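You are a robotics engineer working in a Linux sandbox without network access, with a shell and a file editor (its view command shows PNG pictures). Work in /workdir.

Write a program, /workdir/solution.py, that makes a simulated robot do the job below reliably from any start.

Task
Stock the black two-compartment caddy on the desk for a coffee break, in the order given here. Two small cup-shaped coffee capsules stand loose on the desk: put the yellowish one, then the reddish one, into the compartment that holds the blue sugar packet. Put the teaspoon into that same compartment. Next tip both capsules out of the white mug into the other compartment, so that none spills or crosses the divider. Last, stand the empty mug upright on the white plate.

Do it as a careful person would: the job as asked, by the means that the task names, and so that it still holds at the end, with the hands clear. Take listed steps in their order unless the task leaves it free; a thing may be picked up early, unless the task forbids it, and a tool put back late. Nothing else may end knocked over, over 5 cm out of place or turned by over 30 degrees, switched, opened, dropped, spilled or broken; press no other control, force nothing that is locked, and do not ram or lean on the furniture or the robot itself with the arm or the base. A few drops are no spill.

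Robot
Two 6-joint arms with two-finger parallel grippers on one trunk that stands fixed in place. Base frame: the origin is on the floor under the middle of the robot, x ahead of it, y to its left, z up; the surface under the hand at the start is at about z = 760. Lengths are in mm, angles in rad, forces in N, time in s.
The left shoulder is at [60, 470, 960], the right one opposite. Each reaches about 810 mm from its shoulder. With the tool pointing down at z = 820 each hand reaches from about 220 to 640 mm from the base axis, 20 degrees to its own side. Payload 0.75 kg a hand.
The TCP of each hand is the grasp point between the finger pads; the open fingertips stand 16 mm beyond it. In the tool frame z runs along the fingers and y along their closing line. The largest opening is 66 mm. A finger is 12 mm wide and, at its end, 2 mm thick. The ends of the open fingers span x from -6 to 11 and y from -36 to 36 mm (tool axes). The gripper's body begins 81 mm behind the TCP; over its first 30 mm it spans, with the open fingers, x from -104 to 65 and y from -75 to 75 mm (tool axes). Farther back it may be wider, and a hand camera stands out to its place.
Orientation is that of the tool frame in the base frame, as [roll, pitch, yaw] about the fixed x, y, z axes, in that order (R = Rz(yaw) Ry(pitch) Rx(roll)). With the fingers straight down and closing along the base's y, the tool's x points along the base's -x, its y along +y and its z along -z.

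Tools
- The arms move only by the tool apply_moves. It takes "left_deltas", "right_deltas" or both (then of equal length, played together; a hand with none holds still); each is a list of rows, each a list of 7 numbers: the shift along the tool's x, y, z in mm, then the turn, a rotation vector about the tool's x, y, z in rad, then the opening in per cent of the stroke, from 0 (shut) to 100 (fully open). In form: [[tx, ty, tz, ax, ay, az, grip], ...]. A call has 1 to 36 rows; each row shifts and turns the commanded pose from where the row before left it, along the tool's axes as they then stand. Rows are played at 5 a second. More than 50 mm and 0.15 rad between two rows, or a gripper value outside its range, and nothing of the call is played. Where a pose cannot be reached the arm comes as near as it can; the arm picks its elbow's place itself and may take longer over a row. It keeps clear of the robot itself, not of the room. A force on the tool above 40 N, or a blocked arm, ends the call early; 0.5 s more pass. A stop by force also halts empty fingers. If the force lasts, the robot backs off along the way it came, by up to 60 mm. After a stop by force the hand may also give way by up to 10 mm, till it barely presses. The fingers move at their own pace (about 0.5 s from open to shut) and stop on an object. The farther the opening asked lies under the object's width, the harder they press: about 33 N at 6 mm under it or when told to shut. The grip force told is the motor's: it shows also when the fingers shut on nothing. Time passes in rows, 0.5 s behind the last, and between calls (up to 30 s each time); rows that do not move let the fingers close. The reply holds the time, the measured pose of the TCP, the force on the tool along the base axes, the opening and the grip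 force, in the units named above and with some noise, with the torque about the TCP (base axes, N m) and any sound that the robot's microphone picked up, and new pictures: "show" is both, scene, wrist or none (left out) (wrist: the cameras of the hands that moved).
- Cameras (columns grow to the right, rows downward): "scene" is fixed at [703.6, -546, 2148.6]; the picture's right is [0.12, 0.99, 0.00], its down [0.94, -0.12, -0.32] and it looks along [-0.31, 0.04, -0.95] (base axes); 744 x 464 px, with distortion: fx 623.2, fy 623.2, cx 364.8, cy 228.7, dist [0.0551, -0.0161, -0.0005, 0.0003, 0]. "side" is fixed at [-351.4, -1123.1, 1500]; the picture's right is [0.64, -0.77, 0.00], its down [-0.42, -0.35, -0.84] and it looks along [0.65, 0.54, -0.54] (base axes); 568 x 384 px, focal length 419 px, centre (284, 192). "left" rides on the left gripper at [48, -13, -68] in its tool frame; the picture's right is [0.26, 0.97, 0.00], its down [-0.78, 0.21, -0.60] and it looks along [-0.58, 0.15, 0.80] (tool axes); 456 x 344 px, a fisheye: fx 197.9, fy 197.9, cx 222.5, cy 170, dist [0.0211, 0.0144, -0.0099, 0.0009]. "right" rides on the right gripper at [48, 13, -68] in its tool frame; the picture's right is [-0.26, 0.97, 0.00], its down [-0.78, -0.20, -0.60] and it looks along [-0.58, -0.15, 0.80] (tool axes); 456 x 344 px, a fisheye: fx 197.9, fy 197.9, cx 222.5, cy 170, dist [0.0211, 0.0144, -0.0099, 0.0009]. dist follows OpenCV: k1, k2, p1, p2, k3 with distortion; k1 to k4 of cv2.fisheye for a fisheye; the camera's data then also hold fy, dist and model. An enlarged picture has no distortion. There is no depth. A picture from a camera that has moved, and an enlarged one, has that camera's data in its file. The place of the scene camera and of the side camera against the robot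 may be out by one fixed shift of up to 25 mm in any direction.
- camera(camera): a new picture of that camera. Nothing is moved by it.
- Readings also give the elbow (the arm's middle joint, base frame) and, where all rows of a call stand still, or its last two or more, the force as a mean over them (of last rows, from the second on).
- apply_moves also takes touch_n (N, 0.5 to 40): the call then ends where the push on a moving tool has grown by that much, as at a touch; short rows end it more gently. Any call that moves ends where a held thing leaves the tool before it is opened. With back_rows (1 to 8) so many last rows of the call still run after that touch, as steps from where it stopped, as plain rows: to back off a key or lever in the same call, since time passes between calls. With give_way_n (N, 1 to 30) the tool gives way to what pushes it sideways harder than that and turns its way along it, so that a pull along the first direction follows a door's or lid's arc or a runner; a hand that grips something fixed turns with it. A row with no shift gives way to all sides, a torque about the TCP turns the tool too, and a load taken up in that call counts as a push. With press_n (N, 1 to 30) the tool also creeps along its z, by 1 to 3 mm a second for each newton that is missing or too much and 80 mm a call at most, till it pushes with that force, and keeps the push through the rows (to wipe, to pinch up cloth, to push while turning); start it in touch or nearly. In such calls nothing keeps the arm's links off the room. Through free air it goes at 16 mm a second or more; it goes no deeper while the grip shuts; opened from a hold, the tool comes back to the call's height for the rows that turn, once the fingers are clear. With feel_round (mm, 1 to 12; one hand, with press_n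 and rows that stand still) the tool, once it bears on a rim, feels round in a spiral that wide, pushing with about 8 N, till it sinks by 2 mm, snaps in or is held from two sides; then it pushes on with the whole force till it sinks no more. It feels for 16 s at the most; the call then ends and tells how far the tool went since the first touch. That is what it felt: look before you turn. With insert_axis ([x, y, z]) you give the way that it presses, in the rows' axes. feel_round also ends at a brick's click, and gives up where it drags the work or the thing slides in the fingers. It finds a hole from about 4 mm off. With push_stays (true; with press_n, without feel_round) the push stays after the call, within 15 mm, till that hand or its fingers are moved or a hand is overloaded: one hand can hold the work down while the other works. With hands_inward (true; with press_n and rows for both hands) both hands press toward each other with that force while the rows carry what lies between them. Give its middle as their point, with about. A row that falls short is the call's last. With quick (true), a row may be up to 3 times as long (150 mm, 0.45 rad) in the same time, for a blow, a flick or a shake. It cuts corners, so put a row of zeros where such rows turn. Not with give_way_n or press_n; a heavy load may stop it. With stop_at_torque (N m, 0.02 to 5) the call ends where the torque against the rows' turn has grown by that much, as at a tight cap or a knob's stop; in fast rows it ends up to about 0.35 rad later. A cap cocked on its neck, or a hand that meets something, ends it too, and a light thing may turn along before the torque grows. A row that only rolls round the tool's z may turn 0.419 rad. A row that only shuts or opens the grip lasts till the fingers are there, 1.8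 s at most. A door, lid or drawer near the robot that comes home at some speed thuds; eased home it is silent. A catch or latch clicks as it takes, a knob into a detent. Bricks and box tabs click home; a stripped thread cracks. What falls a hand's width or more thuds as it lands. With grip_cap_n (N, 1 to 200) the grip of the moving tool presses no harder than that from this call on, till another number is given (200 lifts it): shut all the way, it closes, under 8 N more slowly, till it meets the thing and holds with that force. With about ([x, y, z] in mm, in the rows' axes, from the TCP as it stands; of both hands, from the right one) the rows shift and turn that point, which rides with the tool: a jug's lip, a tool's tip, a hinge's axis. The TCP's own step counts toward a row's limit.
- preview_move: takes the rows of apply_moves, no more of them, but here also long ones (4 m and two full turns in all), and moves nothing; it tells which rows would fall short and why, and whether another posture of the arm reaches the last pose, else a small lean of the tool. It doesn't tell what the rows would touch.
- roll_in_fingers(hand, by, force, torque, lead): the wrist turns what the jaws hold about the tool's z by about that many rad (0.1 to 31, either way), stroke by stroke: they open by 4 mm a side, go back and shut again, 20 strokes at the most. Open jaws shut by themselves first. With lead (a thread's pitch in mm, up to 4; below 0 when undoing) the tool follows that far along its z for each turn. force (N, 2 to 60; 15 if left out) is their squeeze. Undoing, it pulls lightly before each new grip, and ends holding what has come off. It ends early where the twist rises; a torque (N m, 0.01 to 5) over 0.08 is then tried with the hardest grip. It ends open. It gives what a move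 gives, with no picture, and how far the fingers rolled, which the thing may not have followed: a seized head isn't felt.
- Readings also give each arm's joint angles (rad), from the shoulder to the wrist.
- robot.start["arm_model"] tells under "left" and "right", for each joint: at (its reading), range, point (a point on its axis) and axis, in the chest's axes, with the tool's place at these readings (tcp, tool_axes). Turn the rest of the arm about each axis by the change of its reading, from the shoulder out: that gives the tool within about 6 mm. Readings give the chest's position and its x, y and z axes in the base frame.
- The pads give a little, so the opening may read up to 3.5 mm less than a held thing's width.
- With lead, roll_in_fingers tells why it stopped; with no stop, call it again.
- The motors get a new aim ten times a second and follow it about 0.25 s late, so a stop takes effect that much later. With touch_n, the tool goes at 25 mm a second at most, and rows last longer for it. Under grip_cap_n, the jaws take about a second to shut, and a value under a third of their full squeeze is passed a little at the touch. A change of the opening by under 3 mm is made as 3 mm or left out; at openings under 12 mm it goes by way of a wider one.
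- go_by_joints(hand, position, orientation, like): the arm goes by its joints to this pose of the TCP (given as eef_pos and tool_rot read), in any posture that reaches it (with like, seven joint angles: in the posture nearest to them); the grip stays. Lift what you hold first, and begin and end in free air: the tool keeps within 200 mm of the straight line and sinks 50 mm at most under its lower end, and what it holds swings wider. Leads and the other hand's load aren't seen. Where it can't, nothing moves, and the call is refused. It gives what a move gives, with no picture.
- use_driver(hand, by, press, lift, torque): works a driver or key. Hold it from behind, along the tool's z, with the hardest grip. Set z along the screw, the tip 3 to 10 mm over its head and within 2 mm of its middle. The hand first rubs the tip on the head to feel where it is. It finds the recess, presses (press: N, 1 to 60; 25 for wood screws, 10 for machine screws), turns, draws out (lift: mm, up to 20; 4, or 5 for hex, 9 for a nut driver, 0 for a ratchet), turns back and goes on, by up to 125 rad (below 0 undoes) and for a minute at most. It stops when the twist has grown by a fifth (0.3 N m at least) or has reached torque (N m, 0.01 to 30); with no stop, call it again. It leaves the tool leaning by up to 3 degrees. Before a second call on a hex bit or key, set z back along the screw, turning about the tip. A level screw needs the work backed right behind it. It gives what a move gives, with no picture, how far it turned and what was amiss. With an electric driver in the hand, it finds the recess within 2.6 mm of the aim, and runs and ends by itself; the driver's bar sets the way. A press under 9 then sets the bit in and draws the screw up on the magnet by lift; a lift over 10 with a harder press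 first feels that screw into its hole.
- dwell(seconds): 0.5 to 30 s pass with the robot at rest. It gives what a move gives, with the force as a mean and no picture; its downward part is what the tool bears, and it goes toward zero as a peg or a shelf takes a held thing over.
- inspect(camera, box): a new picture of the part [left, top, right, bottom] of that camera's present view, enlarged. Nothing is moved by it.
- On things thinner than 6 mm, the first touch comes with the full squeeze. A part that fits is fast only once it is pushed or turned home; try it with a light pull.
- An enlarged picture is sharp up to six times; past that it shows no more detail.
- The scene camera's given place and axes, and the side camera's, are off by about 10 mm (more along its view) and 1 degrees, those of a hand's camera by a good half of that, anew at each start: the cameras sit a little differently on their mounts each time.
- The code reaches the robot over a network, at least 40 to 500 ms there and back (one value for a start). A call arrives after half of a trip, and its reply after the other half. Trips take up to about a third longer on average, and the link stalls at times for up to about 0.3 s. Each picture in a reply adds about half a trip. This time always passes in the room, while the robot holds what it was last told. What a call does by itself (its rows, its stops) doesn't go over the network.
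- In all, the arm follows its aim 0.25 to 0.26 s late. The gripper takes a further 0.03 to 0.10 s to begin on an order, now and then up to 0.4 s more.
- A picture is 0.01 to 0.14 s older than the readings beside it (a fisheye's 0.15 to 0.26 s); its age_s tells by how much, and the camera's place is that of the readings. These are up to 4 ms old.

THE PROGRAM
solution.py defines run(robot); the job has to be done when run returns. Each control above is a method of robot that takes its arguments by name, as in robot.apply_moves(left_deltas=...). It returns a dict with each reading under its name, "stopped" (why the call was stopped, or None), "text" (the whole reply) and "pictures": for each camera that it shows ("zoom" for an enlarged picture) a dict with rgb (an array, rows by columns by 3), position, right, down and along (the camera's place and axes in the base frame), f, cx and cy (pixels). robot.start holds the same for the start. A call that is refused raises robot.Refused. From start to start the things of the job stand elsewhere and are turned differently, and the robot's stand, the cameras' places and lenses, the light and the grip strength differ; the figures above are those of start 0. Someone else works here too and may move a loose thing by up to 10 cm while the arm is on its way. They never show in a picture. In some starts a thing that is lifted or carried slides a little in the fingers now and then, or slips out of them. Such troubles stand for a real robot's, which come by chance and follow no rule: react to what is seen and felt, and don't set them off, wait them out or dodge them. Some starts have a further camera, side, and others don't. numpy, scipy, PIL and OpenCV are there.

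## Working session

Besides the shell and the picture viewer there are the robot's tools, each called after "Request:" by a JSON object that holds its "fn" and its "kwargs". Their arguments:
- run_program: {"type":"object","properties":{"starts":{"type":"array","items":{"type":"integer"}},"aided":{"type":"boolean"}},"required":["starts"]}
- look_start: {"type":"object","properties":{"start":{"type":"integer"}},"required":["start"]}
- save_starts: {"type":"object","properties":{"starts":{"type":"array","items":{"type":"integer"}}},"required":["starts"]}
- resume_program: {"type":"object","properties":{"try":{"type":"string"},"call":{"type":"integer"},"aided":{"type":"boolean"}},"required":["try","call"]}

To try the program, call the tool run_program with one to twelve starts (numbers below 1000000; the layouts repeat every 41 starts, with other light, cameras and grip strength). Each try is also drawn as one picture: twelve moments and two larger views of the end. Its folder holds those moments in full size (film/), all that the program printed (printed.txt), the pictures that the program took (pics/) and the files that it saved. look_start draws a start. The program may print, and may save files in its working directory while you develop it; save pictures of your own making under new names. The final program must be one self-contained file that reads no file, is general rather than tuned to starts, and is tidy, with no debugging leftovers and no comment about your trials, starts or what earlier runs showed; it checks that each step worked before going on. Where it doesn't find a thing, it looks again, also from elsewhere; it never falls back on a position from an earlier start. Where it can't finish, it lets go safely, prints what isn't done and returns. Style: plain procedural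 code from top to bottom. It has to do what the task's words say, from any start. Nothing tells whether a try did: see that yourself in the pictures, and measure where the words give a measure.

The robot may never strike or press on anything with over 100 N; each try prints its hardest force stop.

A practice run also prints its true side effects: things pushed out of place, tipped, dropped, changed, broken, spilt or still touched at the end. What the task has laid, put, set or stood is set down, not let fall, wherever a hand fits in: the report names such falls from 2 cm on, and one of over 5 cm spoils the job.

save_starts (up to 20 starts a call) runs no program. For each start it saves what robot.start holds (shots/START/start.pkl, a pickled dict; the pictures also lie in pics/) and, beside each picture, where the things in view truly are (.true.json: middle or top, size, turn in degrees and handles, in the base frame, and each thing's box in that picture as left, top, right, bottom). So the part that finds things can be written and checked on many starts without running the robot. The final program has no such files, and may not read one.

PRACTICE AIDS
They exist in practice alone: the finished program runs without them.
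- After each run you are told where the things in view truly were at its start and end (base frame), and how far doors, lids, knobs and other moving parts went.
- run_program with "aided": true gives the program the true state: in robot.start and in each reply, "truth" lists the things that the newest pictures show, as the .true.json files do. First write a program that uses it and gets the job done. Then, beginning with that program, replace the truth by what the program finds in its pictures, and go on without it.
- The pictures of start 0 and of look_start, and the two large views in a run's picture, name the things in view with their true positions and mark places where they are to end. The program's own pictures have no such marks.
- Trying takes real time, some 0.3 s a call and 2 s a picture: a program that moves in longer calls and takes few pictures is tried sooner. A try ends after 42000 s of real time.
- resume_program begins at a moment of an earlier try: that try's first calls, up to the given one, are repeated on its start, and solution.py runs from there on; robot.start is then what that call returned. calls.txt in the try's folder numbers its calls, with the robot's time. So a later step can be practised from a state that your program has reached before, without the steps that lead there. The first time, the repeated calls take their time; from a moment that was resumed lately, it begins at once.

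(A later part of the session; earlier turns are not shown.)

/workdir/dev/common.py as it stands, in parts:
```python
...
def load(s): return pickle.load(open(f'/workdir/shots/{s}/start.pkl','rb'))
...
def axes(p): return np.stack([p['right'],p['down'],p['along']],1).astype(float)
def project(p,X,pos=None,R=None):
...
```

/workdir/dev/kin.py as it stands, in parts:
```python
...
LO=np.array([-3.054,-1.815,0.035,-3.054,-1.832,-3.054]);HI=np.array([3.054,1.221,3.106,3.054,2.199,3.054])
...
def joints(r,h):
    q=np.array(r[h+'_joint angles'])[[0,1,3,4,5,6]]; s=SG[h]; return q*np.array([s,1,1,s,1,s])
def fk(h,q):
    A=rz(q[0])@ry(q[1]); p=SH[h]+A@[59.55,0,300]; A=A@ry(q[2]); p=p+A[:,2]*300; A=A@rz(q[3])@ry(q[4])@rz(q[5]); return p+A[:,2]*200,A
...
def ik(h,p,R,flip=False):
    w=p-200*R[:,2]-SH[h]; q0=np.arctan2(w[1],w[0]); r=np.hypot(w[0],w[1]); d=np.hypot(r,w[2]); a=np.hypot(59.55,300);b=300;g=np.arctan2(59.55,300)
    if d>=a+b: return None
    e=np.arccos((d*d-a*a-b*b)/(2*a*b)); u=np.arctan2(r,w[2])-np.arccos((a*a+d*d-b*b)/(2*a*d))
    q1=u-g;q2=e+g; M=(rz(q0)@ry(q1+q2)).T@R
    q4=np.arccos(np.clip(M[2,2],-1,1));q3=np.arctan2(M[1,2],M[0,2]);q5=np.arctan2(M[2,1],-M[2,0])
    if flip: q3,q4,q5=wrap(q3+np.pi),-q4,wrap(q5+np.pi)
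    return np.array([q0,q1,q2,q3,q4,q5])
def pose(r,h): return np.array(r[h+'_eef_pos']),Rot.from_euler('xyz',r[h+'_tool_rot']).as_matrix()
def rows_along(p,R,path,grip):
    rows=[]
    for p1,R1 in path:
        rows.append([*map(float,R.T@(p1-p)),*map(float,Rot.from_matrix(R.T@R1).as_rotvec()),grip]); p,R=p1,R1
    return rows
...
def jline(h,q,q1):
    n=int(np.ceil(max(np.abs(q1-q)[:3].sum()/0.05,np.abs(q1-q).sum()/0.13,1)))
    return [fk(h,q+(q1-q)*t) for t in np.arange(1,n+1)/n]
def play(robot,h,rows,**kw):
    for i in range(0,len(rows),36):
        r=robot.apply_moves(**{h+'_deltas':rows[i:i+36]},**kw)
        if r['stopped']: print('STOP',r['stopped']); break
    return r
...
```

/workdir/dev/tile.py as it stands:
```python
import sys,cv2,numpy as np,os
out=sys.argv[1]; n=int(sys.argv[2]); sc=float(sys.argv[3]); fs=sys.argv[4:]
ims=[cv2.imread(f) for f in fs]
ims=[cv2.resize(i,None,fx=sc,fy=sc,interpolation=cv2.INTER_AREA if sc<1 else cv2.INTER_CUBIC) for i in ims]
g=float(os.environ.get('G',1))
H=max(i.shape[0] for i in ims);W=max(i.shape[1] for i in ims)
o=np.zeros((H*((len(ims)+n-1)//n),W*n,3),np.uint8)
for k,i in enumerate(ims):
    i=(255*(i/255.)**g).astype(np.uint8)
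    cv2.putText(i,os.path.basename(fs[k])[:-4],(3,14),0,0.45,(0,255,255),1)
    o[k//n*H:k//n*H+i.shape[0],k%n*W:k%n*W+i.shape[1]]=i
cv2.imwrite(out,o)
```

Request:
{"fn": "run_program", "kwargs": {"starts": [0,15,21], "aided": true}}

```text
start 0: the program ran to its end; ended at 165 s after 74 calls; force stops 0; side effects: none; picture: runs/005_start0/film.png
truly, at the start (base frame, mm): coffee capsule middle [314.0, -290.0, 773.0], turned 103.0 degrees; caddy top [403.0, -556.0, 764.0], turned 174.0 degrees; coffee capsule middle [386.0, -439.0, 773.0], turned 45.0 degrees; teaspoon middle [444.0, -259.0, 767.0], turned 93.0 degrees; coffee mug middle [218.0, -817.0, 807.0], turned 174.0 degrees; caddy top [391.0, -672.0, 764.0], turned 174.0 degrees; coffee capsule middle [253.0, -821.0, 780.0], turned 174.0 degrees; coffee capsule middle [219.0, -817.0, 780.0], turned 174.0 degrees; used plate middle [366.0, -932.0, 770.0], turned 174.0 degrees; sharpener crank middle [386.0, 398.0, 801.0], turned to 0.0 degrees (shut 0.0, open 360.0); shavings drawer middle [378.0, 453.0, 780.0], slid to 0.0 (shut 0.0, open 60.0); stitch selector middle [556.0, -381.0, 965.0], turned to 0.0 degrees (shut 0.0, open 70.0); winder spindle middle [631.0, -386.0, 1033.0], turned to 0.0 degrees (shut 0.0, open 360.0); blunt pencil middle [389.0, 322.0, 763.0], turned 175.0 degrees; blunt pencil middle [386.0, 297.0, 763.0], turned 174.0 degrees
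truly, at the end (base frame, mm): coffee capsule middle [314.0, -290.0, 773.0], turned 103.0 degrees; caddy top [403.0, -556.0, 764.0], turned 174.0 degrees; coffee capsule middle [386.0, -439.0, 773.0], turned 45.0 degrees; teaspoon middle [444.0, -259.0, 767.0], turned 93.0 degrees; coffee mug middle [218.0, -817.0, 807.0], turned 174.0 degrees; caddy top [391.0, -672.0, 764.0], turned 174.0 degrees; coffee capsule middle [253.0, -821.0, 780.0], turned 174.0 degrees; coffee capsule middle [219.0, -817.0, 780.0], turned 174.0 degrees; used plate middle [366.0, -932.0, 770.0], turned 174.0 degrees; sewing start key middle [597.0, -111.0, 950.0], slid to -0.0 (shut 0.0, open 3.0); presser foot lever middle [644.0, -68.0, 965.0], turned to 0.1 degrees (shut 0.0, open 50.0); needle bar middle [627.0, -114.0, 898.0], slid to 0.3 (shut 0.0, open 22.0); bobbin cover middle [586.0, -110.0, 830.0], slid to 0.0 (shut 0.0, open 28.0); wound bobbin middle [596.0, -111.0, 822.0], turned 174.0 degrees; presser foot middle [637.0, -115.0, 848.0], slid to -0.0 (shut 0.0, open 6.0); stitch selector middle [556.0, -381.0, 965.0], turned to 0.0 degrees (shut 0.0, open 70.0)
truly, parts that move: sharpener crank turns from 0 (shut) to 360 (open) degrees: 0 at the start, 0 to 0 on the way, 0 at the end; shavings drawer slides from 0 (shut) to 60 (open) mm: 0 at the start, 0 to 0 on the way, 0 at the end; stitch selector turns from 0 (shut) to 70 (open) degrees: 0 at the start, 0 to 0 on the way, 0 at the end; winder spindle turns from 0 (shut) to 360 (open) degrees: 0 at the start, 0 to 0 on the way, 0 at the end; sewing start key slides from 0 (shut) to 3 (open) mm: -0 at the start, -0 to -0 on the way, -0 at the end; sewing speed dial turns from 0 (shut) to 70 (open) degrees: 0 at the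 start, 0 to 0 on the way, 0 at the end; handwheel turns from 0 (shut) to 360 (open) degrees: -0 at the start, -0 to -0 on the way, -0 at the end; sewing machine switch turns from 0 (shut) to 20 (open) degrees: -0 at the start, -0 to -0 on the way, -0 at the end
  0.2 -1.8 -0.7  0.8] [ 0.1  0.2 -0.1] [-1.7, 0.4, -9.5]
(420, -700, 1060) [2.1 1.3 8.4] [-0.5 -1.   0.5] [ 0.2 -0.4 -0.8  0.5  0.4 -0.5] [0.4 0.1 0.1] [8.8, -9.1, 2.4]
(420, -700, 1060) [-0.2  0.5  3.4] [-0.5 -0.3  0. ] [ 0.  -0.4 -0.   0.1 -0.2 -0.3] [ 0.3 -0.1 -0.1] [9.5, -7.8, 4.5]
(420, -700, 1060) [-1.   1.2  2.1] [-0.2 -0.2  0.1] [-0.1 -0.4  0.2  0.1  0.1 -0.2] [-0.1 -0.1 -0.3] [1.7, -2.1, 2.2]
(420, -700, 1080) [-0.8  0.3 -6.6] [ 0.6  0.3 -0.4] [-0.1  0.3  0.9  0.3 -0.4 -0.1] [-0.1  0.1 -0.4] [-1.3, 2.1, -7.7]
(420, -700, 1060) [ 0.5 -1.5  9.3] [-0.3 -0.5 -0.3] [-0.1 -0.4 -1.2 -0.4  0.5  0.9] [ 0.3 -0.1  0.2] [4.1, -4.6, 4.9]
(420, -700, 1060) [-0.9 -0.3  1.7] [-0.6 -0.3 -0. ] [-0.1 -0.4  0.3  0.  -0.4 -0.3] [-0.1 -0.3 -0.3] [2.3, -4.5, 6.5]
skip (420, -700, 1080) [-0.81085388 -0.12886988  1.84600108  0.68412551  0.94590292  3.10396001]
(420, -700, 1060) [-0.2  1.6 -2.3] [0.2 0.1 0.3] [ 0.   0.1  0.3  0.2  0.1 -0.5] [ 0.1 -0.  -0.2] [-3.9, 5.6, -2.4]
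(420, -700, 1060) [ 0.5  0.4 -1.1] [ 0.   0.3 -0.4] [ 0.1 -0.1  0.3 -0.1 -0.3  0.3] [-0.1  0.1 -0. ] [-10.8, 14.1, -5.7]
(400, -700, 1060) [-0.1 -1.8  0. ] [ 0.4 -0.  -0. ] [-0.2  0.4 -0.6  0.2  0.4  0.1] [-0.2  0.2 -0.1] [-3.2, 1.4, 0.6]
(400, -700, 1060) [ 2.8 -0.9 -8.5] [0.5 0.9 0.6] [ 0.2  1.3 -0.1 -0.1 -0.  -0.4] [-0.2  0.   0. ] [16.9, -11.5, 7.3]
(400, -700, 1060) [-0.1  1.5  1.5] [-0.4  0.1 -0.5] [ 0.4  0.  -0.2 -0.4  0.5  0.7] [ 0.2 -0.  -0.3] [16.4, -6.1, 6.3]
(330, -520, 1050) [ 0.5 -1.7  1.4] [-0.8 -0.7 -0.1] [ 0.2 -0.3  0.2 -0.7 -0.6  0.3] [ 0.1  0.  -0.6] [13.1, -4.9, 4.8]
(330, -300, 1030) [-8.4 -0.6  1.9] [-0.5 -0.3  0.1] [ 1.1 -1.4  1.1 -0.6  0.3  1. ] [0.  0.  0.4] [-10.5, -8.1, -4.9]
(350, -280, 930) [5.1 4.  5.8] [ 0.2 -0.5  0.4] [ 0.2  0.4 -1.6 -0.1  0.7 -0.2] [-0.1  0.1 -0.5] [2.0, 2.3, 6.4]
(350, -280, 930) [-0.3 -1.1 -4.5] [-0.2  0.3 -0.2] [-0.1  0.4  0.4 -0.  -0.6  0.1] [0.3 0.3 0. ] [2.2, 1.5, 3.7]
(350, -280, 930) [-1.2 -1.8 -4.6] [-0.4  0.4 -0.1] [-0.1  0.4  0.4 -0.1 -0.4 -0. ] [0.6 0.1 0.1] [1.0, 1.8, -2.4]
(350, -280, 870) [1.7 1.4 7.8] [ 0.7 -0.9  0.1] [-0.1 -1.1 -0.2  0.2  0.2 -0.3] [ 0.2 -0.  -0.1] [-1.5, -2.3, 2.8]
(350, -280, 870) [ 0.4  0.7 -1.2] [-0.1  0.1  0.2] [ 0.1  0.4 -0.2  0.   0.  -0.2] [-0.1 -0.1 -0.5] [1.9, 0.4, 3.2]
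(350, -280, 950) [ -2.7  -1.5 -14.1] [-1.1  1.6 -0.2] [ 0.1  1.8  0.8  0.  -0.5  0.2] [-0.2  0.  -0.6] [-1.0, -1.2, -9.9]
(380, -100, 1000) [-0.6 -1.3 12.8] [ 0.5 -1.2 -0.4] [ 0.1 -1.2 -0.5 -0.5  0.5  0.5] [ 0.4  0.  -0.2] [-15.0, -16.4, -7.7]

start 15: the program ran to its end; ended at 184 s after 74 calls; force stops 0; side effects: none; picture: runs/005_start15/film.png
truly, at the start (base frame, mm): coffee capsule middle [295.0, -233.0, 773.0], turned 115.0 degrees; caddy top [398.0, -495.0, 764.0], turned 177.0 degrees; coffee capsule middle [426.0, -340.0, 773.0], turned -154.0 degrees; teaspoon middle [386.0, -145.0, 767.0], turned -11.0 degrees; coffee mug middle [226.0, -764.0, 807.0], turned 177.0 degrees; caddy top [392.0, -611.0, 764.0], turned 177.0 degrees; coffee capsule middle [261.0, -766.0, 780.0], turned 177.0 degrees; coffee capsule middle [227.0, -764.0, 780.0], turned 177.0 degrees; used plate middle [416.0, -803.0, 770.0], turned 0.0 degrees; sharpener crank middle [338.0, 457.0, 801.0], turned to 0.0 degrees (shut 0.0, open 360.0); stitch selector middle [543.0, -313.0, 965.0], turned to 0.0 degrees (shut 0.0, open 70.0); shavings drawer middle [327.0, 512.0, 780.0], slid to 0.0 (shut 0.0, open 60.0); winder spindle middle [618.0, -314.0, 1033.0], turned to 0.0 degrees (shut 0.0, open 360.0); blunt pencil middle [344.0, 381.0, 763.0], turned 178.0 degrees; blunt pencil middle [342.0, 356.0, 763.0], turned 176.0 degrees; handwheel middle [614.0, -386.0, 975.0], turned to -0.0 degrees (shut 0.0, open 360.0)
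truly, at the end (base frame, mm): coffee capsule middle [295.0, -233.0, 773.0], turned 115.0 degrees; caddy top [398.0, -495.0, 764.0], turned 177.0 degrees; coffee capsule middle [426.0, -340.0, 773.0], turned -154.0 degrees; teaspoon middle [386.0, -145.0, 767.0], turned -11.0 degrees; coffee mug middle [226.0, -764.0, 807.0], turned 177.0 degrees; caddy top [392.0, -611.0, 764.0], turned 177.0 degrees; coffee capsule middle [261.0, -766.0, 780.0], turned 177.0 degrees; coffee capsule middle [227.0, -764.0, 780.0], turned 177.0 degrees; used plate middle [416.0, -803.0, 770.0], turned 0.0 degrees; sewing start key middle [571.0, -42.0, 950.0], slid to -0.0 (shut 0.0, open 3.0); needle bar middle [602.0, -43.0, 898.0], slid to 0.3 (shut 0.0, open 22.0); presser foot lever middle [617.0, 3.0, 965.0], turned to 0.1 degrees (shut 0.0, open 50.0); bobbin cover middle [560.0, -41.0, 830.0], slid to 0.0 (shut 0.0, open 28.0); wound bobbin middle [571.0, -41.0, 822.0], turned 177.0 degrees; stitch selector middle [543.0, -313.0, 965.0], turned to 0.0 degrees (shut 0.0, open 70.0); presser foot middle [611.0, -44.0, 848.0], slid to -0.0 (shut 0.0, open 6.0)
truly, parts that move: sharpener crank turns from 0 (shut) to 360 (open) degrees: 0 at the start, 0 to 0 on the way, 0 at the end; stitch selector turns from 0 (shut) to 70 (open) degrees: 0 at the start, 0 to 0 on the way, 0 at the end; shavings drawer slides from 0 (shut) to 60 (open) mm: 0 at the start, 0 to 0 on the way, 0 at the end; winder spindle turns from 0 (shut) to 360 (open) degrees: 0 at the start, 0 to 0 on the way, 0 at the end; handwheel turns from 0 (shut) to 360 (open) degrees: -0 at the start, -0 to -0 on the way, -0 at the end; sewing speed dial turns from 0 (shut) to 70 (open) degrees: 0 at the start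, 0 to 0 on the way, 0 at the end; sewing start key slides from 0 (shut) to 3 (open) mm: -0 at the start, -0 to -0 on the way, -0 at the end; charger contact 1 slides from 0 (shut) to 4 (open) mm: -0 at the start, -0 to -0 on the way, -0 at the end
-2.1 -0.6  0.5] [0.3 0.2 0.2] [-1.4, 0.3, -10.0]
(420, -700, 1060) [2.4 1.3 8.2] [-0.3 -1.   0.1] [ 0.3 -0.4 -0.8  0.4  0.1  0.1] [ 0.6 -0.1  0.4] [11.8, -11.0, 4.1]
(420, -700, 1060) [-0.2  0.2  4.4] [-0.5 -0.7  0.3] [-0.1 -0.4 -0.   0.6  0.  -0.9] [ 0.3  0.3 -0.4] [7.6, -7.9, 4.1]
(420, -700, 1060) [-1.4 -0.2  1.2] [-0.1 -0.3 -0.4] [-0.1 -0.4  0.4  0.1 -0.3 -0. ] [-0.1  0.2 -0.5] [4.4, -6.1, 4.4]
(420, -700, 1080) [-1.   1.1 -6.8] [0.6 0.7 0. ] [ 0.   0.3  0.7 -0.1 -0.1 -0. ] [-0.2  0.1 -0.4] [-2.4, 3.1, -7.2]
(420, -700, 1060) [ 1.5 -0.6  9.1] [-0.5 -0.8  0.1] [ 0.  -0.4 -0.9 -0.1  0.2  0.3] [ 0.1 -0.2 -0.3] [5.6, -5.3, 5.8]
(420, -700, 1060) [-0.3 -0.2  2.5] [-0.3 -0.3 -0.3] [ 0.  -0.4  0.1 -0.1 -0.4  0.2] [ 0.2 -0.1  0.3] [0.3, -2.6, 6.3]
skip (420, -700, 1080) [-0.81085388 -0.12886988  1.84600108  0.68412551  0.94590292  3.10396001]
(420, -700, 1060) [-0.9  1.4  1.2] [-0.4 -0.2  0.5] [ 0.  -0.3  0.2  0.1  0.1 -0.7] [ 0.4  0.2 -0.2] [-1.0, 1.7, 2.9]
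(420, -700, 1060) [ 0.4  1.4 -4.5] [ 0.7  0.9 -0.5] [ 0.2  0.3  0.5 -0.1 -0.2  0.7] [ 0.3  0.  -0.5] [-10.8, 15.7, -5.8]
(400, -700, 1060) [ 0.  -2.   0.9] [ 0.1 -0.5 -0.1] [-0.3  0.3 -0.5  0.3  0.  -0.3] [ 0.5 -0.  -0.4] [-17.0, 18.9, -8.2]
(400, -700, 1060) [  3.5  -2.3 -10.8] [0.8 1.1 0.3] [-0.   1.8 -0.3 -0.  -0.  -0.4] [-0.1 -0.1 -0.2] [17.1, -12.2, 6.7]
(400, -700, 1060) [-0.6  1.8  1.9] [-0.4  0.  -0.2] [ 0.4 -0.3  0.2 -0.4  0.3  0.5] [-0.1  0.1 -0.6] [14.2, -6.4, 5.2]
(330, -520, 1050) [0.3 0.1 2.9] [-0.9 -0.5 -0.2] [ 0.6 -0.3 -0.2 -0.8 -0.2  0.8] [ 0.5 -0.3 -0.3] [14.0, -2.7, 3.9]
(330, -300, 1030) [-8.1 -2.6  0.8] [-0.6 -0.3  0.3] [ 0.8 -1.4  1.5 -0.7  0.1  0.5] [-0.1 -0.2 -0.6] [-9.9, -8.2, -5.8]
(350, -280, 930) [5.5 3.6 4.2] [ 0.3 -1.1  0.4] [ 0.2  0.2 -1.1 -0.4 -0.1 -0.1] [ 0.2 -0.1  0.1] [2.4, 0.9, 7.0]
(350, -280, 930) [-0.1  1.  -0.7] [-0.1  0.2 -0.4] [ 0.1  0.4 -0.3  0.1  0.2  0.5] [ 0.3 -0.  -0.5] [3.2, 2.5, 2.2]
(350, -280, 930) [-1.  -0.2 -1.7] [0.1 0.6 0. ] [-0.2  0.4 -0.   0.4  0.2 -0.3] [ 0.6 -0.2 -0.6] [6.0, 3.5, 3.1]
(350, -280, 870) [ 1.1 -0.6  3.5] [ 0.1 -0.3  0.1] [-0.1 -0.4 -0.2 -0.2  0.2 -0.1] [ 0.3  0.1 -0.5] [3.2, 0.9, 6.9]
(350, -280, 870) [ 0.3  0.6 -0.5] [0.  0.  0.1] [ 0.1  0.2 -0.2  0.1 -0.1 -0.1] [ 0.2  0.5 -0. ] [0.0, -1.3, 4.9]
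(350, -280, 950) [ -4.1  -3.5 -14.9] [-1.3  1.8  0.4] [-0.1  1.5  1.2 -0.1 -0.5 -0.6] [ 0.  -0.   0.1] [-0.2, -1.0, -10.6]
(380, -100, 1000) [ 3.1 -1.  14.1] [ 0.5 -1.2 -1. ] [-0.2 -0.6 -1.8 -0.5  1.2  0.9] [0.2 0.1 0.1] [-15.0, -17.9, -8.7]

start 21: the program ran to its end; ended at 164 s after 74 calls; force stops 0; side effects: none; picture: runs/005_start21/film.png
truly, at the start (base frame, mm): coffee capsule middle [300.0, -325.0, 773.0], turned -14.0 degrees; caddy top [416.0, -540.0, 764.0], turned 175.0 degrees; coffee capsule middle [460.0, -357.0, 773.0], turned 31.0 degrees; teaspoon middle [420.0, -230.0, 767.0], turned 22.0 degrees; coffee mug middle [234.0, -804.0, 807.0], turned 175.0 degrees; caddy top [406.0, -657.0, 764.0], turned 175.0 degrees; coffee capsule middle [269.0, -807.0, 780.0], turned 175.0 degrees; coffee capsule middle [235.0, -804.0, 780.0], turned 175.0 degrees; used plate middle [401.0, -881.0, 770.0], turned -96.0 degrees; sharpener crank middle [391.0, 413.0, 801.0], turned to 0.0 degrees (shut 0.0, open 360.0); shavings drawer middle [382.0, 468.0, 780.0], slid to 0.0 (shut 0.0, open 60.0); stitch selector middle [568.0, -365.0, 965.0], turned to 0.0 degrees (shut 0.0, open 70.0); winder spindle middle [642.0, -368.0, 1033.0], turned to 0.0 degrees (shut 0.0, open 360.0); blunt pencil middle [394.0, 337.0, 763.0], turned 176.0 degrees; blunt pencil middle [392.0, 312.0, 763.0], turned 174.0 degrees; handwheel middle [636.0, -440.0, 975.0], turned to -0.0 degrees (shut 0.0, open 360.0)
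truly, at the end (base frame, mm): coffee capsule middle [300.0, -325.0, 773.0], turned -14.0 degrees; caddy top [416.0, -540.0, 764.0], turned 175.0 degrees; coffee capsule middle [460.0, -357.0, 773.0], turned 31.0 degrees; teaspoon middle [420.0, -230.0, 767.0], turned 22.0 degrees; coffee mug middle [234.0, -804.0, 807.0], turned 175.0 degrees; caddy top [406.0, -657.0, 764.0], turned 175.0 degrees; coffee capsule middle [269.0, -807.0, 780.0], turned 175.0 degrees; coffee capsule middle [235.0, -804.0, 780.0], turned 175.0 degrees; used plate middle [401.0, -881.0, 770.0], turned -96.0 degrees; sewing start key middle [606.0, -94.0, 950.0], slid to -0.0 (shut 0.0, open 3.0); presser foot lever middle [653.0, -51.0, 965.0], turned to 0.1 degrees (shut 0.0, open 50.0); needle bar middle [637.0, -97.0, 898.0], slid to 0.3 (shut 0.0, open 22.0); bobbin cover middle [595.0, -93.0, 830.0], slid to 0.0 (shut 0.0, open 28.0); wound bobbin middle [606.0, -94.0, 822.0], turned 175.0 degrees; presser foot middle [646.0, -97.0, 848.0], slid to -0.0 (shut 0.0, open 6.0); stitch selector middle [568.0, -365.0, 965.0], turned to 0.0 degrees (shut 0.0, open 70.0)
truly, parts that move: sharpener crank turns from 0 (shut) to 360 (open) degrees: 0 at the start, 0 to 0 on the way, 0 at the end; shavings drawer slides from 0 (shut) to 60 (open) mm: 0 at the start, 0 to 0 on the way, 0 at the end; stitch selector turns from 0 (shut) to 70 (open) degrees: 0 at the start, 0 to 0 on the way, 0 at the end; winder spindle turns from 0 (shut) to 360 (open) degrees: 0 at the start, 0 to 0 on the way, 0 at the end; handwheel turns from 0 (shut) to 360 (open) degrees: -0 at the start, -0 to -0 on the way, -0 at the end; sewing speed dial turns from 0 (shut) to 70 (open) degrees: 0 at the start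, 0 to 0 on the way, 0 at the end; sewing start key slides from 0 (shut) to 3 (open) mm: -0 at the start, -0 to -0 on the way, -0 at the end; charger contact 1 slides from 0 (shut) to 4 (open) mm: -0 at the start, -0 to -0 on the way, -0 at the end
2.1 -0.4  1.1] [ 0.  -0.1  0.3] [-1.2, 0.2, -9.8]
(420, -700, 1060) [-0.1  0.7  7.7] [-0.1 -1.1  0.7] [-0.4 -0.5 -0.4  1.   0.8 -0.9] [ 0.1  0.3 -0.2] [11.9, -11.8, 4.1]
(420, -700, 1060) [-0.9 -1.5  4.3] [-0.5 -0.6 -0.2] [-0.2 -0.5 -0.   0.2 -0.3 -0.4] [0.  0.1 0.1] [6.5, -10.0, 4.7]
(420, -700, 1060) [-1.   1.4  1. ] [-0.3 -0.3  0. ] [ 0.  -0.5  0.5  0.2 -0.3 -0.3] [0.2 0.1 0.3] [5.6, -8.4, 4.2]
(420, -700, 1080) [-0.4  1.8 -4.3] [0.6 0.5 0. ] [ 0.2  0.2  0.5 -0.1  0.1  0.2] [-0.1  0.3 -0.4] [-2.9, 4.8, -8.7]
(420, -700, 1060) [ 1.2 -1.3 10.9] [-0.8 -0.6  0.1] [ 0.  -0.5 -1.3 -0.6  0.5  0.7] [-0.  -0.1  0.3] [2.1, -3.4, 6.6]
(420, -700, 1060) [-0.3  0.8  1.1] [-0.2 -0.3 -0.1] [ 0.  -0.3  0.3  0.2 -0.4 -0.2] [ 0.3 -0.4 -0.2] [1.1, -0.9, 5.9]
skip (420, -700, 1080) [-0.81085388 -0.12886988  1.84600108  0.68412551  0.94590292  3.10396001]
(420, -700, 1060) [-0.3  0.4 -3.7] [0.1 0.3 0.2] [ 0.   0.2  0.4  0.  -0.2 -0.5] [-0.   0.1 -0.5] [-1.3, 0.2, 3.3]
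(420, -700, 1060) [ 0.1  0.2 -2.3] [ 0.   0.3 -0.4] [ 0.1 -0.1  0.5 -0.2 -0.5  0.3] [ 0.1  0.1 -0.3] [-10.2, 14.5, -6.4]
(400, -700, 1060) [-0.3 -2.2  0.3] [ 0.4 -0.1 -0.4] [-0.4  0.3 -0.4  0.3  0.2  0.1] [-0.1 -0.2 -0.4] [-10.2, 12.1, -4.6]
(400, -700, 1060) [ 3.3 -1.6 -9.6] [0.7 0.9 0.5] [ 0.1  1.5 -0.2 -0.  -0.  -0.5] [-0.   0.3 -0.4] [16.2, -11.2, 5.8]
(400, -700, 1060) [0.7 1.4 1.3] [-0.1  0.3  0.1] [ 0.3  0.1 -0.2 -0.1  0.5  0. ] [-0.4  0.  -1. ] [14.0, -5.9, 4.1]
(330, -520, 1050) [ 1.7 -0.9  0.7] [-1.2 -1.  -0.3] [ 0.6 -0.3  0.3 -1.  -1.1  0.9] [ 0.1 -0.  -0.7] [13.7, -4.1, 3.8]
(330, -300, 1030) [-7.1 -2.6  2.4] [-0.5 -0.3  0.3] [ 0.7 -1.3  1.1 -0.6  0.4  0.4] [-0.3  0.  -0.7] [-10.3, -8.6, -5.5]
(350, -280, 930) [5.5 5.2 4.1] [ 0.2 -0.8 -0.1] [ 0.3  0.5 -1.5 -0.3  0.2  0.5] [ 0.3 -0.4  0.1] [3.1, 1.3, 7.9]
(350, -280, 930) [-2.2 -0.5 -5. ] [-0.3  0.9 -0.5] [-0.1  0.6  0.4  0.3 -0.1  0.4] [ 0.2 -0.1 -0.3] [8.4, 4.5, 4.1]
(350, -280, 930) [-1.6 -1.3 -5. ] [-0.4  0.7  0.3] [-0.1  0.6  0.4 -0.  -0.1 -0.3] [ 0.1 -0.1 -0.3] [2.0, 1.4, -4.6]
(350, -280, 870) [ 3.7  2.3 11.3] [ 0.9 -1.6  0.4] [ 0.1 -1.5 -0.4 -0.1  0.2 -0.3] [ 0.1  0.2 -0.1] [3.2, 1.0, 6.8]
(350, -280, 870) [-0.4  0.2 -0.7] [-0.1  0.3 -0.2] [ 0.1  0.3 -0.2  0.1  0.2  0.2] [-0.1  0.3 -0.5] [0.7, 1.2, 6.5]
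(350, -280, 950) [ -3.3  -2.  -14.7] [-1.2  1.7  0.4] [ 0.1  1.7  0.9  0.  -0.5 -0.4] [-0.1  0.2  0.2] [0.1, 1.4, -9.3]
(380, -100, 1000) [ 3.3 -1.1 14.1] [ 0.6 -1.4 -1. ] [-0.  -0.8 -1.4 -0.7  0.9  0.9] [-0.6  0.  -0.1] [-14.6, -17.7, -8.5]
```

```bash
cd /workdir; ls -la runs/005_start0 | head; cat > dev/sfm.py <<'E'
from common import *
from kin import *
from scipy.sparse import lil_matrix
run=sys.argv[1]
log=pickle.load(open(f'/workdir/runs/{run}/log.pkl','rb'))
P=[r['pictures']['right'] for r in log]
def rays(p,uv):
    x=(uv[:,0]-p['cx'])/p['f'];y=(uv[:,1]-p['cy'])/p['fy'];td=np.hypot(x,y)+1e-9;t=td.copy();k=p['dist']
    for _ in range(10): t=td/(1+k[0]*t**2+k[1]*t**4+k[2]*t**6+k[3]*t**8)
    return np.stack([x/td*np.sin(t),y/td*np.sin(t),np.cos(t)],1)
G=[cv2.cvtColor(p['rgb'],cv2.COLOR_RGB2GRAY) for p in P]
mx=np.percentile(np.array(G),92,axis=0); mask=cv2.erode((mx>85).astype(np.uint8),np.ones((9,9)))
sift=cv2.SIFT_create(contrastThreshold=0.015,enable_precise_upscale=True)
F=[]
for p,g in zip(P,G):
    k,d=sift.detectAndCompute(g,mask); uv=np.array([a.pt for a in k]); F.append((uv,d,rays(p,uv)))
par={}
def find(a):
    while par.setdefault(a,a)!=a: a=par[a]
    return a
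bf=cv2.BFMatcher()
for i in range(len(P)):
    for j in range(i+1,len(P)):
        m=[(a.queryIdx,a.trainIdx) for a,b in bf.knnMatch(F[i][1],F[j][1],k=2) if a.distance<0.72*b.distance]
        if len(m)<15: continue
        m=np.array(m); a=F[i][2][m[:,0]];b=F[j][2][m[:,1]]
        E,inl=cv2.findEssentialMat(a[:,:2]/a[:,2:],b[:,:2]/b[:,2:],np.eye(3),cv2.RANSAC,0.999,0.006)
        if inl is None or inl.sum()<12: continue
        for (u,v) in m[inl.ravel()>0]: par[find((i,u))]=find((j,v))
tr={}
for a in list(par): tr.setdefault(find(a),[]).append(a)
tr=[t for t in tr.values() if len(t)>=3 and len({a[0] for a in t})==len(t)]
C0=np.array([p['position'] for p in P]);R0=np.array([Rot.from_matrix(axes(p)).as_matrix() for p in P])
def pack(tr): return np.array([a[0] for t in tr for a in t]),np.array([k for k,t in enumerate(tr) for a in t]),np.array([F[a[0]][2][a[1]] for t in tr for a in t])
def tri(C,R,ci,pi,b,w=None):
    d=np.einsum('nij,nj->ni',R[ci],b);M=np.eye(3)-d[:,:,None]*d[:,None,:]
    A=np.zeros((pi.max()+1,3,3));B=np.zeros((pi.max()+1,3));np.add.at(A,pi,M);np.add.at(B,pi,np.einsum('nij,nj->ni',M,C[ci]))
    X=np.linalg.solve(A+1e-9*np.eye(3),B[...,None])[...,0];e=X[pi]-C[ci];e/=np.linalg.norm(e,axis=1)[:,None]
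    return X,(e-d)*198
ci,pi,b=pack(tr)
r=least_squares(lambda x:tri(C0,R0@Rot.from_rotvec(x).as_matrix(),ci,pi,b)[1].ravel(),np.zeros(3),loss='cauchy',f_scale=2)
R=R0@Rot.from_rotvec(r.x).as_matrix();C=C0.copy();n=len(P)
for thr in (10,4,2,1.5):
    ci,pi,b=pack(tr);X,e=tri(C,R,ci,pi,b);m=np.zeros(len(tr));np.maximum.at(m,pi,np.linalg.norm(e,axis=1))
    t2=[t for t,a in zip(tr,m) if a<thr];ci,pi,b=pack(t2)
    def f(x):
        x=x.reshape(n,6);return np.r_[tri(C+x[:,:3],Rot.from_rotvec(x[:,3:]/300).as_matrix()@R,ci,pi,b)[1].ravel(),(C+x[:,:3]-C0).ravel()/60]
    for it in range(3):
        x=np.zeros(6*n);r0=f(x);J=np.stack([(f(x+np.eye(6*n)[k]*1e-3)-r0)/1e-3 for k in range(6*n)],1);w=1/(1+(r0/(thr/4))**2)
        x=-np.linalg.solve(J.T@(J*w[:,None])+1e-6*np.eye(6*n),J.T@(w*r0)).reshape(n,6);C=C+x[:,:3];R=Rot.from_rotvec(x[:,3:]/300).as_matrix()@R
    print(thr,len(tr),len(t2),np.abs(r0).mean())
X,e=tri(C,R,ci,pi,b)
pickle.dump((C,R,X,np.bincount(ci,minlength=n)),open(f'/workdir/runs/{run}/sfm.pkl','wb'))
if len(sys.argv)>2:
  for i in range(n):
    Rt=pose(log[i],'right')[1];rv=np.degrees(Rot.from_matrix(R[i]@R0[i].T).as_rotvec())
    print(i,(ci==i).sum(),np.degrees(joints(log[i],'right')).round().astype(int),(C[i]-C0[i]).round(1),rv.round(1),(Rt.T@rv).round(1))
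E
cd dev; time python3 sfm.py 005_start0 v; python3 sfm.py 005_start15;  python3 sfm.py 005_start21
```

```text
total 21100
drwxr-xr-x 4 agent agent     4096 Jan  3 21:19 .
drwxr-xr-x 6 agent agent     4096 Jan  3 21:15 ..
-rw-r--r-- 1 agent agent     1641 Jan  1  1970 calls.txt
drwxr-xr-x 2 agent agent     4096 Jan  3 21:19 film
-rw-r--r-- 1 agent agent  1330228 Jan  1  1970 film.png
-rw-r--r-- 1 agent agent 20238841 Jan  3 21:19 log.pkl
drwxr-xr-x 2 agent agent     4096 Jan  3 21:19 pics
-rw-r--r-- 1 agent agent     4515 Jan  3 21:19 printed.txt
-rw-r--r-- 1 agent agent     4020 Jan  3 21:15 solution.py
10 526 454 0.2816325224610413
4 526 442 0.23621309466791543
2 526 412 0.1890258676929479
1.5 526 390 0.17073568504456463
0 47 [ 35 -14  72   0 123  35] [10.4  5.8 -0.6] [-1.3  2.1 -4.1] [1.2 2.1 4.1]
1 23 [37  1 84  0 94 37] [ 4.9 -0.  -0.7] [-1.   2.1 -3.9] [1.  2.  3.9]
2 33 [ 14 -10  99   0  92  14] [0.5 2.5 0.3] [-1.   1.9 -3.8] [0.9 1.9 3.8]
3 54 [-16 -11  99   1  93 -16] [0.5 4.7 0.3] [-0.9  2.3 -3.9] [0.8 2.2 3.9]
4 81 [-39   1  84   1  94 -39] [-0.4  4.1  0.2] [-0.5  2.2 -3.9] [0.6 2.2 3.9]
5 71 [-53  28  47   1 106 -52] [-2.1  4.   1. ] [-0.4  2.1 -4. ] [0.4 2.1 4. ]
6 103 [-53  17  77   0  87 -14] [2.  1.8 1.7] [-0.1  2.3 -3.8] [1.5 1.7 3.8]
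7 101 [-54  16  77   0  88  27] [ 6.  -3.3 -0.2] [ 0.2  2.2 -3.7] [2.1 0.5 3.8]
8 52 [-54  15  77   0  87  66] [ 5.8 -8.6 -1.5] [ 0.2  1.9 -3.8] [ 1.8 -0.8  3.8]
9 105 [-53  15  78   0  87 -13] [2.2 1.9 1.7] [-0.   2.2 -3.8] [1.5 1.7 3.8]
10 71 [-53  15  78   0  87 -53] [-2.9  3.6  2. ] [-0.4  2.3 -3.8] [0.4 2.3 3.8]
11 49 [-53  15  78   0  87 -93] [-7.4  2.4  3.4] [-0.7  2.2 -4. ] [-0.9  2.2  4. ]
12 47 [ -53   15   77    0   87 -133] [-10.7  -5.1   1.9] [-0.6  1.8 -3.8] [-1.7  0.9  3.8]
13 59 [-55  24  75   0  81 -56] [-3.4  2.9  3.7] [-0.2  2.5 -3.8] [0.2 2.5 3.8]
14 45 [-55  27  80   0  72 -56] [-5.4  2.9  2.2] [-0.3  2.3 -3.9] [0.3 2.3 3.8]
15 20 [-61  20  98  16  50 -49] [-2.   2.3  0.5] [ 0.7  1.8 -3.4] [1.  1.9 3.3]
16 59 [-61  17  97  34  36 -52] [1.7 0.7 0.2] [ 1.8  1.  -2.9] [1.  1.7 3. ]
17 52 [-31  16  72   9  75 -32] [-0.2  2.3 -5.1] [ 0.5  2.  -3.8] [0.8 2.1 3.7]
18 72 [-46  -7 108  42  52 -66] [1.9 3.8 0.2] [ 2.1  2.2 -2.7] [0.5 2.2 3.4]
19 35 [-46  -7 109  41  51 -21] [7.4 1.4 2.7] [ 2.3  2.1 -2.6] [1.6 1.4 3.5]
20 80 [-47  -7 109  41  51  25] [ 8.9 -4.9  5.2] [ 2.6  1.9 -2.2] [1.9 0.2 3.4]
21 24 [-47  -7 107  39  54  73] [  9.9 -10.1   3.3] [ 2.5  1.7 -2.3] [ 1.3 -1.1  3.4]
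22 64 [-47  -7 108  41  52 -64] [1.9 3.8 0.8] [ 2.1  2.2 -2.7] [0.4 2.2 3.4]
23 23 [ -47   -7  109   41   51 -126] [-2.8 -2.8 -4. ] [ 2.   1.9 -2.7] [-1.4  1.4  3.3]
24 64 [-46  -7 109  41  51 -66] [ 1.1  3.4 -1. ] [ 2.   2.1 -2.7] [0.5 2.  3.3]
25 33 [ -51   15   82   44   93 -102] [-6.9  1.2  1.4] [ 1.   3.9 -2.7] [-0.7  1.8  4.5]
26 23 [ -48   31   56   35  124 -126] [-10.1  -6.7   3.9] [-0.6  4.5 -2.6] [-1.3  0.6  5.1]
27 75 [-34  11  77   0  93 -34] [-0.7  3.2 -0.8] [-0.7  2.4 -4. ] [0.6 2.4 4. ]
28 53 [-21   1  94 -29  76  75] [ 9.  -8.5 -3.7] [-0.3  0.3 -3.7] [ 2.1 -0.3  3. ]
29 39 [-10 -16 109  -1  87 -10] [ 0.5  4.1 -0.6] [-0.8  2.2 -3.8] [0.9 2.3 3.7]
30 27 [ 33  -9 105  -1  84  33] [ 0.1  0.8 -0.9] [-1.   1.5 -3.8] [1.  1.5 3.8]
31 23 [ 33   3 110   0  66  33] [ 1.7  3.5 -2.5] [-1.9  2.4 -4. ] [1.9 2.4 4. ]
32 22 [ 33   3 112   0  64 -17] [-5.4 -3.9  0.7] [-1.3  2.  -3.6] [-0.7  2.2  3.6]
33 17 [ 33   3 112   0  65 -67] [ -5.4 -10.5  -4.2] [-1.1  1.9 -3.6] [-2.1  0.8  3.6]
34 21 [ 33   8 117   0  54 -17] [-8.2 -4.3 -0.2] [-1.1  1.7 -3.4] [-0.5  1.9  3.4]
35 9 [ 33   9 117   0  54  33] [-2.5  0.5 -0.8] [-1.2  1.8 -3.7] [1.2 1.8 3.7]
36 15 [ 33   3 111   0  68  83] [ 6.1  2.7 -8.4] [-2.4  1.8 -4. ] [ 2.9 -0.5  4. ]
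37 8 [49 26 63 -1 90 30] [-5. -8. -3.] [-0.9  1.7 -3. ] [0.3 1.9 3. ]
10 765 470 0.26823658985301496
4 765 656 0.2364563615953982
2 765 626 0.19311335562730214
1.5 765 587 0.3583306262684266
10 586 436 0.2830985957505296
4 586 507 0.22612619059458344
2 586 482 0.18586160037348917
1.5 586 451 0.16358204763232448
real	0m19.119s
user	0m19.214s
sys	0m1.025s
```

```bash
cd /workdir/dev; cat > fitm.py <<'E'
from common import *
from kin import *
for run in ['005_start0','005_start15','005_start21']:
    log=pickle.load(open(f'/workdir/runs/{run}/log.pkl','rb'))
    C,R,X,cnt=pickle.load(open(f'/workdir/runs/{run}/sfm.pkl','rb'))
    P=[r['pictures']['right'] for r in log]
    Q=[joints(r,'right') for r in log]
    T=[pose(r,'right') for r in log]
    mc=np.mean([t[1].T@(p['position']-t[0]) for t,p in zip(T,P)],0); mR=Rot.from_matrix([t[1].T@axes(p) for t,p in zip(T,P)]).mean().as_matrix()
    ok=np.where(cnt>=22)[0]
    def res(x,full=False):
        o=[]
        G=Rot.from_rotvec(np.radians(x[15:18])).as_matrix()
        for i in ok:
            q=Q[i]; p,A=fk('right',q)
            g=np.array([0,x[19]*(np.sin(q[1]+.196)*1.+0.6*np.sin(q[1]+q[2])),x[20]*np.sin(q[1]+q[2]),0,0,0])
            p2,A2=fk('right',q+np.radians(x[:6]+g))
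            p2=p2-p+T[i][0];A2=A2@A.T@T[i][1]
            c=p2+A2@(mc+x[6:9]);Rc=A2@Rot.from_rotvec(np.radians(x[9:12])).as_matrix()@mR
            c0=C[ok].mean(0)
            o.append(np.r_[c0+G@(C[i]-c0)*(1+x[18]/100)+x[12:15]-c,np.degrees(Rot.from_matrix(G@R[i]@Rc.T).as_rotvec())*6])
        if full: return np.array(o)
        return np.r_[np.ravel(o),x[:6]/np.array([1,1,1,2,2,3]),x[6:9]/3,x[9:12]/.4,x[19:21]/1]
    r=least_squares(res,np.zeros(21),loss='soft_l1')
    e=res(r.x,True)
    print(run,mc,'off',r.x[:6],'mount',r.x[6:12],'gauge',r.x[12:19],'sag',r.x[19:]);print(' rms',e[:,:3].std(0),e[:,3:].std(0)/6, np.median(np.abs(e),0))
E
python3 fitm.py
```

```text
005_start0 [ 47.72  12.05 -67.59] off [-0.01  0.18  0.37 -0.33  0.52  3.45] mount [2.26 5.55 4.37 0.15 0.32 0.01] gauge [-0.56  5.3  -4.41  0.38 -1.38  0.43  0.12] sag [-0.01 -0.55]
 rms [0.99 1.09 1.19] [0.16 0.16 0.1 ] [0.49 0.53 0.74 0.33 0.39 0.4 ]
005_start15 [ 47.83  11.99 -67.56] off [-0.06  0.76  0.08 -6.02 -0.92  2.2 ] mount [ 2.26  2.91 -2.18 -0.22 -0.26  0.  ] gauge [-4.74 -8.02 -6.78  0.33  0.64 -1.87 -0.09] sag [0.03 0.21]
 rms [1.02 1.32 2.09] [0.19 0.12 0.07] [0.34 0.39 0.42 0.35 0.47 0.32]
005_start21 [ 47.79  12.02 -67.55] off [-0.04  0.63 -0.38  4.45 -0.26 -0.72] mount [-10.84  -3.58  12.28   0.04  -0.25   0.01] gauge [16.63  1.44 -7.56 -0.51 -3.2   1.56  1.95] sag [-0.01 -0.42]
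 rms [1.16 0.72 1.17] [0.13 0.15 0.08] [0.55 0.49 0.42 0.24 0.44 0.22]
```

```bash
cd /workdir
cat > dev/p3.py <<'E'
import pickle
def proj(p,X):
    d=np.array(X,float)-p['position']
    return np.array([p['cx']+p['f']*d@p['right']/(d@p['along']), p['cy']+p['f']*d@p['down']/(d@p['along'])]),d@p['along']
def run(robot):
    r=robot.start; s=r; h='right'; log=[]
    def zoom(cam,X,mm):
        u,z=proj(s['pictures'][cam],X); hh=mm*s['pictures'][cam]['f']/z
        H,W=s['pictures'][cam]['rgb'].shape[:2]
        z=robot.inspect(camera=cam,box=[max(0,int(u[0]-hh*1.5)),max(0,int(u[1]-hh)),min(W,int(u[0]+hh*1.5)),min(H,int(u[1]+hh))])
        log.append((r,z))
    T={t['name']:t for t in s['truth']}
    c=np.mean([t['top'] for t in s['truth'] if t['name']=='caddy'],0)+[0,0,90]
    zoom('side',c,150);zoom('side',T['coffee mug']['centre'],70); zoom('side',T['teaspoon']['centre'],60)
    zoom('scene',c,220);zoom('scene',T['coffee mug']['centre'],80)
    p=np.array([400,-720,1130.])
    v=s['pictures']['scene']['position']-p; v/=np.linalg.norm(v)
    z=np.array([.3,-1,0]); z-=v*(z@v); z/=np.linalg.norm(z)
    for R,g in [(np.stack([-v,np.cross(z,-v),z],1),100),(np.stack([np.cross(v,z),v,z],1),100),(np.stack([v,np.cross(z,v),z],1),100),(np.stack([v,np.cross(z,v),z],1),0)]:
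        q=joints(r,h); q1=ik(h,p+70*z,R)
        if q1 is None or (q1<LO).any() or (q1>HI).any(): print('skip',p,q1); continue
        p0,R0=pose(r,h)
        r=play(robot,h,rows_along(p0,R0,jline(h,q,q1),g))
        p0,R0=pose(r,h)
        zoom('scene',p0-R0[:,2]*80,110)
    pickle.dump(log,open('log.pkl','wb'))
E
cat dev/kin.py dev/p3.py > solution.py
```

```text
(no output)
```

Request:
{"fn": "run_program", "kwargs": {"starts": [13], "aided": true}}

```text
start 13: the program ran to its end; ended at 29 s after 15 calls; force stops 0; side effects: none; picture: runs/006_start13/film.png
truly, at the start (base frame, mm): coffee capsule middle [410.0, -261.0, 773.0], turned -152.0 degrees; caddy top [422.0, -447.0, 764.0], turned 176.0 degrees; coffee capsule middle [264.0, -285.0, 773.0], turned -40.0 degrees; teaspoon middle [304.0, -211.0, 767.0], turned 12.0 degrees; coffee mug middle [246.0, -715.0, 807.0], turned 176.0 degrees; caddy top [414.0, -564.0, 764.0], turned 176.0 degrees; coffee capsule middle [281.0, -717.0, 780.0], turned 176.0 degrees; coffee capsule middle [247.0, -715.0, 780.0], turned 176.0 degrees; used plate middle [397.0, -825.0, 770.0], turned 176.0 degrees; sharpener crank middle [372.0, 505.0, 801.0], turned to 0.0 degrees (shut 0.0, open 360.0); shavings drawer middle [362.0, 560.0, 780.0], slid to 0.0 (shut 0.0, open 60.0); blunt pencil middle [377.0, 429.0, 763.0], turned 177.0 degrees; stitch selector middle [568.0, -268.0, 965.0], turned to 0.0 degrees (shut 0.0, open 70.0); blunt pencil middle [376.0, 404.0, 763.0], turned 176.0 degrees; winder spindle middle [643.0, -269.0, 1033.0], turned to 0.0 degrees (shut 0.0, open 360.0)
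truly, at the end (base frame, mm): coffee capsule middle [410.0, -261.0, 773.0], turned -152.0 degrees; caddy top [422.0, -447.0, 764.0], turned 176.0 degrees; coffee capsule middle [264.0, -285.0, 773.0], turned -40.0 degrees; teaspoon middle [304.0, -211.0, 767.0], turned 12.0 degrees; coffee mug middle [246.0, -715.0, 807.0], turned 176.0 degrees; caddy top [414.0, -564.0, 764.0], turned 176.0 degrees; coffee capsule middle [281.0, -717.0, 780.0], turned 176.0 degrees; coffee capsule middle [247.0, -715.0, 780.0], turned 176.0 degrees; used plate middle [397.0, -825.0, 770.0], turned 176.0 degrees; sharpener crank middle [372.0, 505.0, 801.0], turned to 0.0 degrees (shut 0.0, open 360.0); shavings drawer middle [362.0, 560.0, 780.0], slid to 0.0 (shut 0.0, open 60.0); blunt pencil middle [377.0, 429.0, 763.0], turned 177.0 degrees; thread spool middle [789.0, -619.0, 1227.0], turned -104.0 degrees; blunt pencil middle [376.0, 404.0, 763.0], turned 176.0 degrees; pincushion middle [825.0, -882.0, 1223.0], turned 176.0 degrees; carry caddy middle [418.0, -506.0, 865.0], turned 176.0 degrees
truly, parts that move: sharpener crank turns from 0 (shut) to 360 (open) degrees: 0 at the start, 0 to 0 on the way, 0 at the end; shavings drawer slides from 0 (shut) to 60 (open) mm: 0 at the start, 0 to 0 on the way, 0 at the end; stitch selector turns from 0 (shut) to 70 (open) degrees: 0 at the start, 0 to 0 on the way, 0 at the end; winder spindle turns from 0 (shut) to 360 (open) degrees: 0 at the start, 0 to 0 on the way, 0 at the end
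```

```bash
cd /workdir; cat > dev/grid.py <<'E'
from common import *
from kin import *
log=pickle.load(open('/workdir/runs/006_start13/log.pkl','rb'))
ims=[]
for k,(r,z) in enumerate(log[5:]):
    p=z['pictures']['zoom']; im=(255*(p['rgb'][:,:,::-1]/255.)**.55).astype(np.uint8).copy(); P,R=pose(r,'right')
    ax=0 if k==1 else 1
    ov=im.copy()
    for a in range(-120,121,20):
        for b in range(-220,41,20):
            X=P+R[:,ax]*a+R[:,2]*b; u=project(p,X).astype(int); cv2.circle(im,tuple(map(int,u)),2 if a==0 or b==0 else 1,(0,255,255) if a==0 or b==0 else (255,255,0),-1)
    ims.append(im)
cv2.imwrite('/workdir/pics/m1.png',np.vstack([np.hstack(ims[:2]),np.hstack(ims[2:])]))
E
cd dev; python3 grid.py; cd ..; G=0.7 python3 dev/tile.py pics/m2.png 2 1 runs/006_start13/pics/00[1-4]_zoom.png
```

```text
(no output)
```

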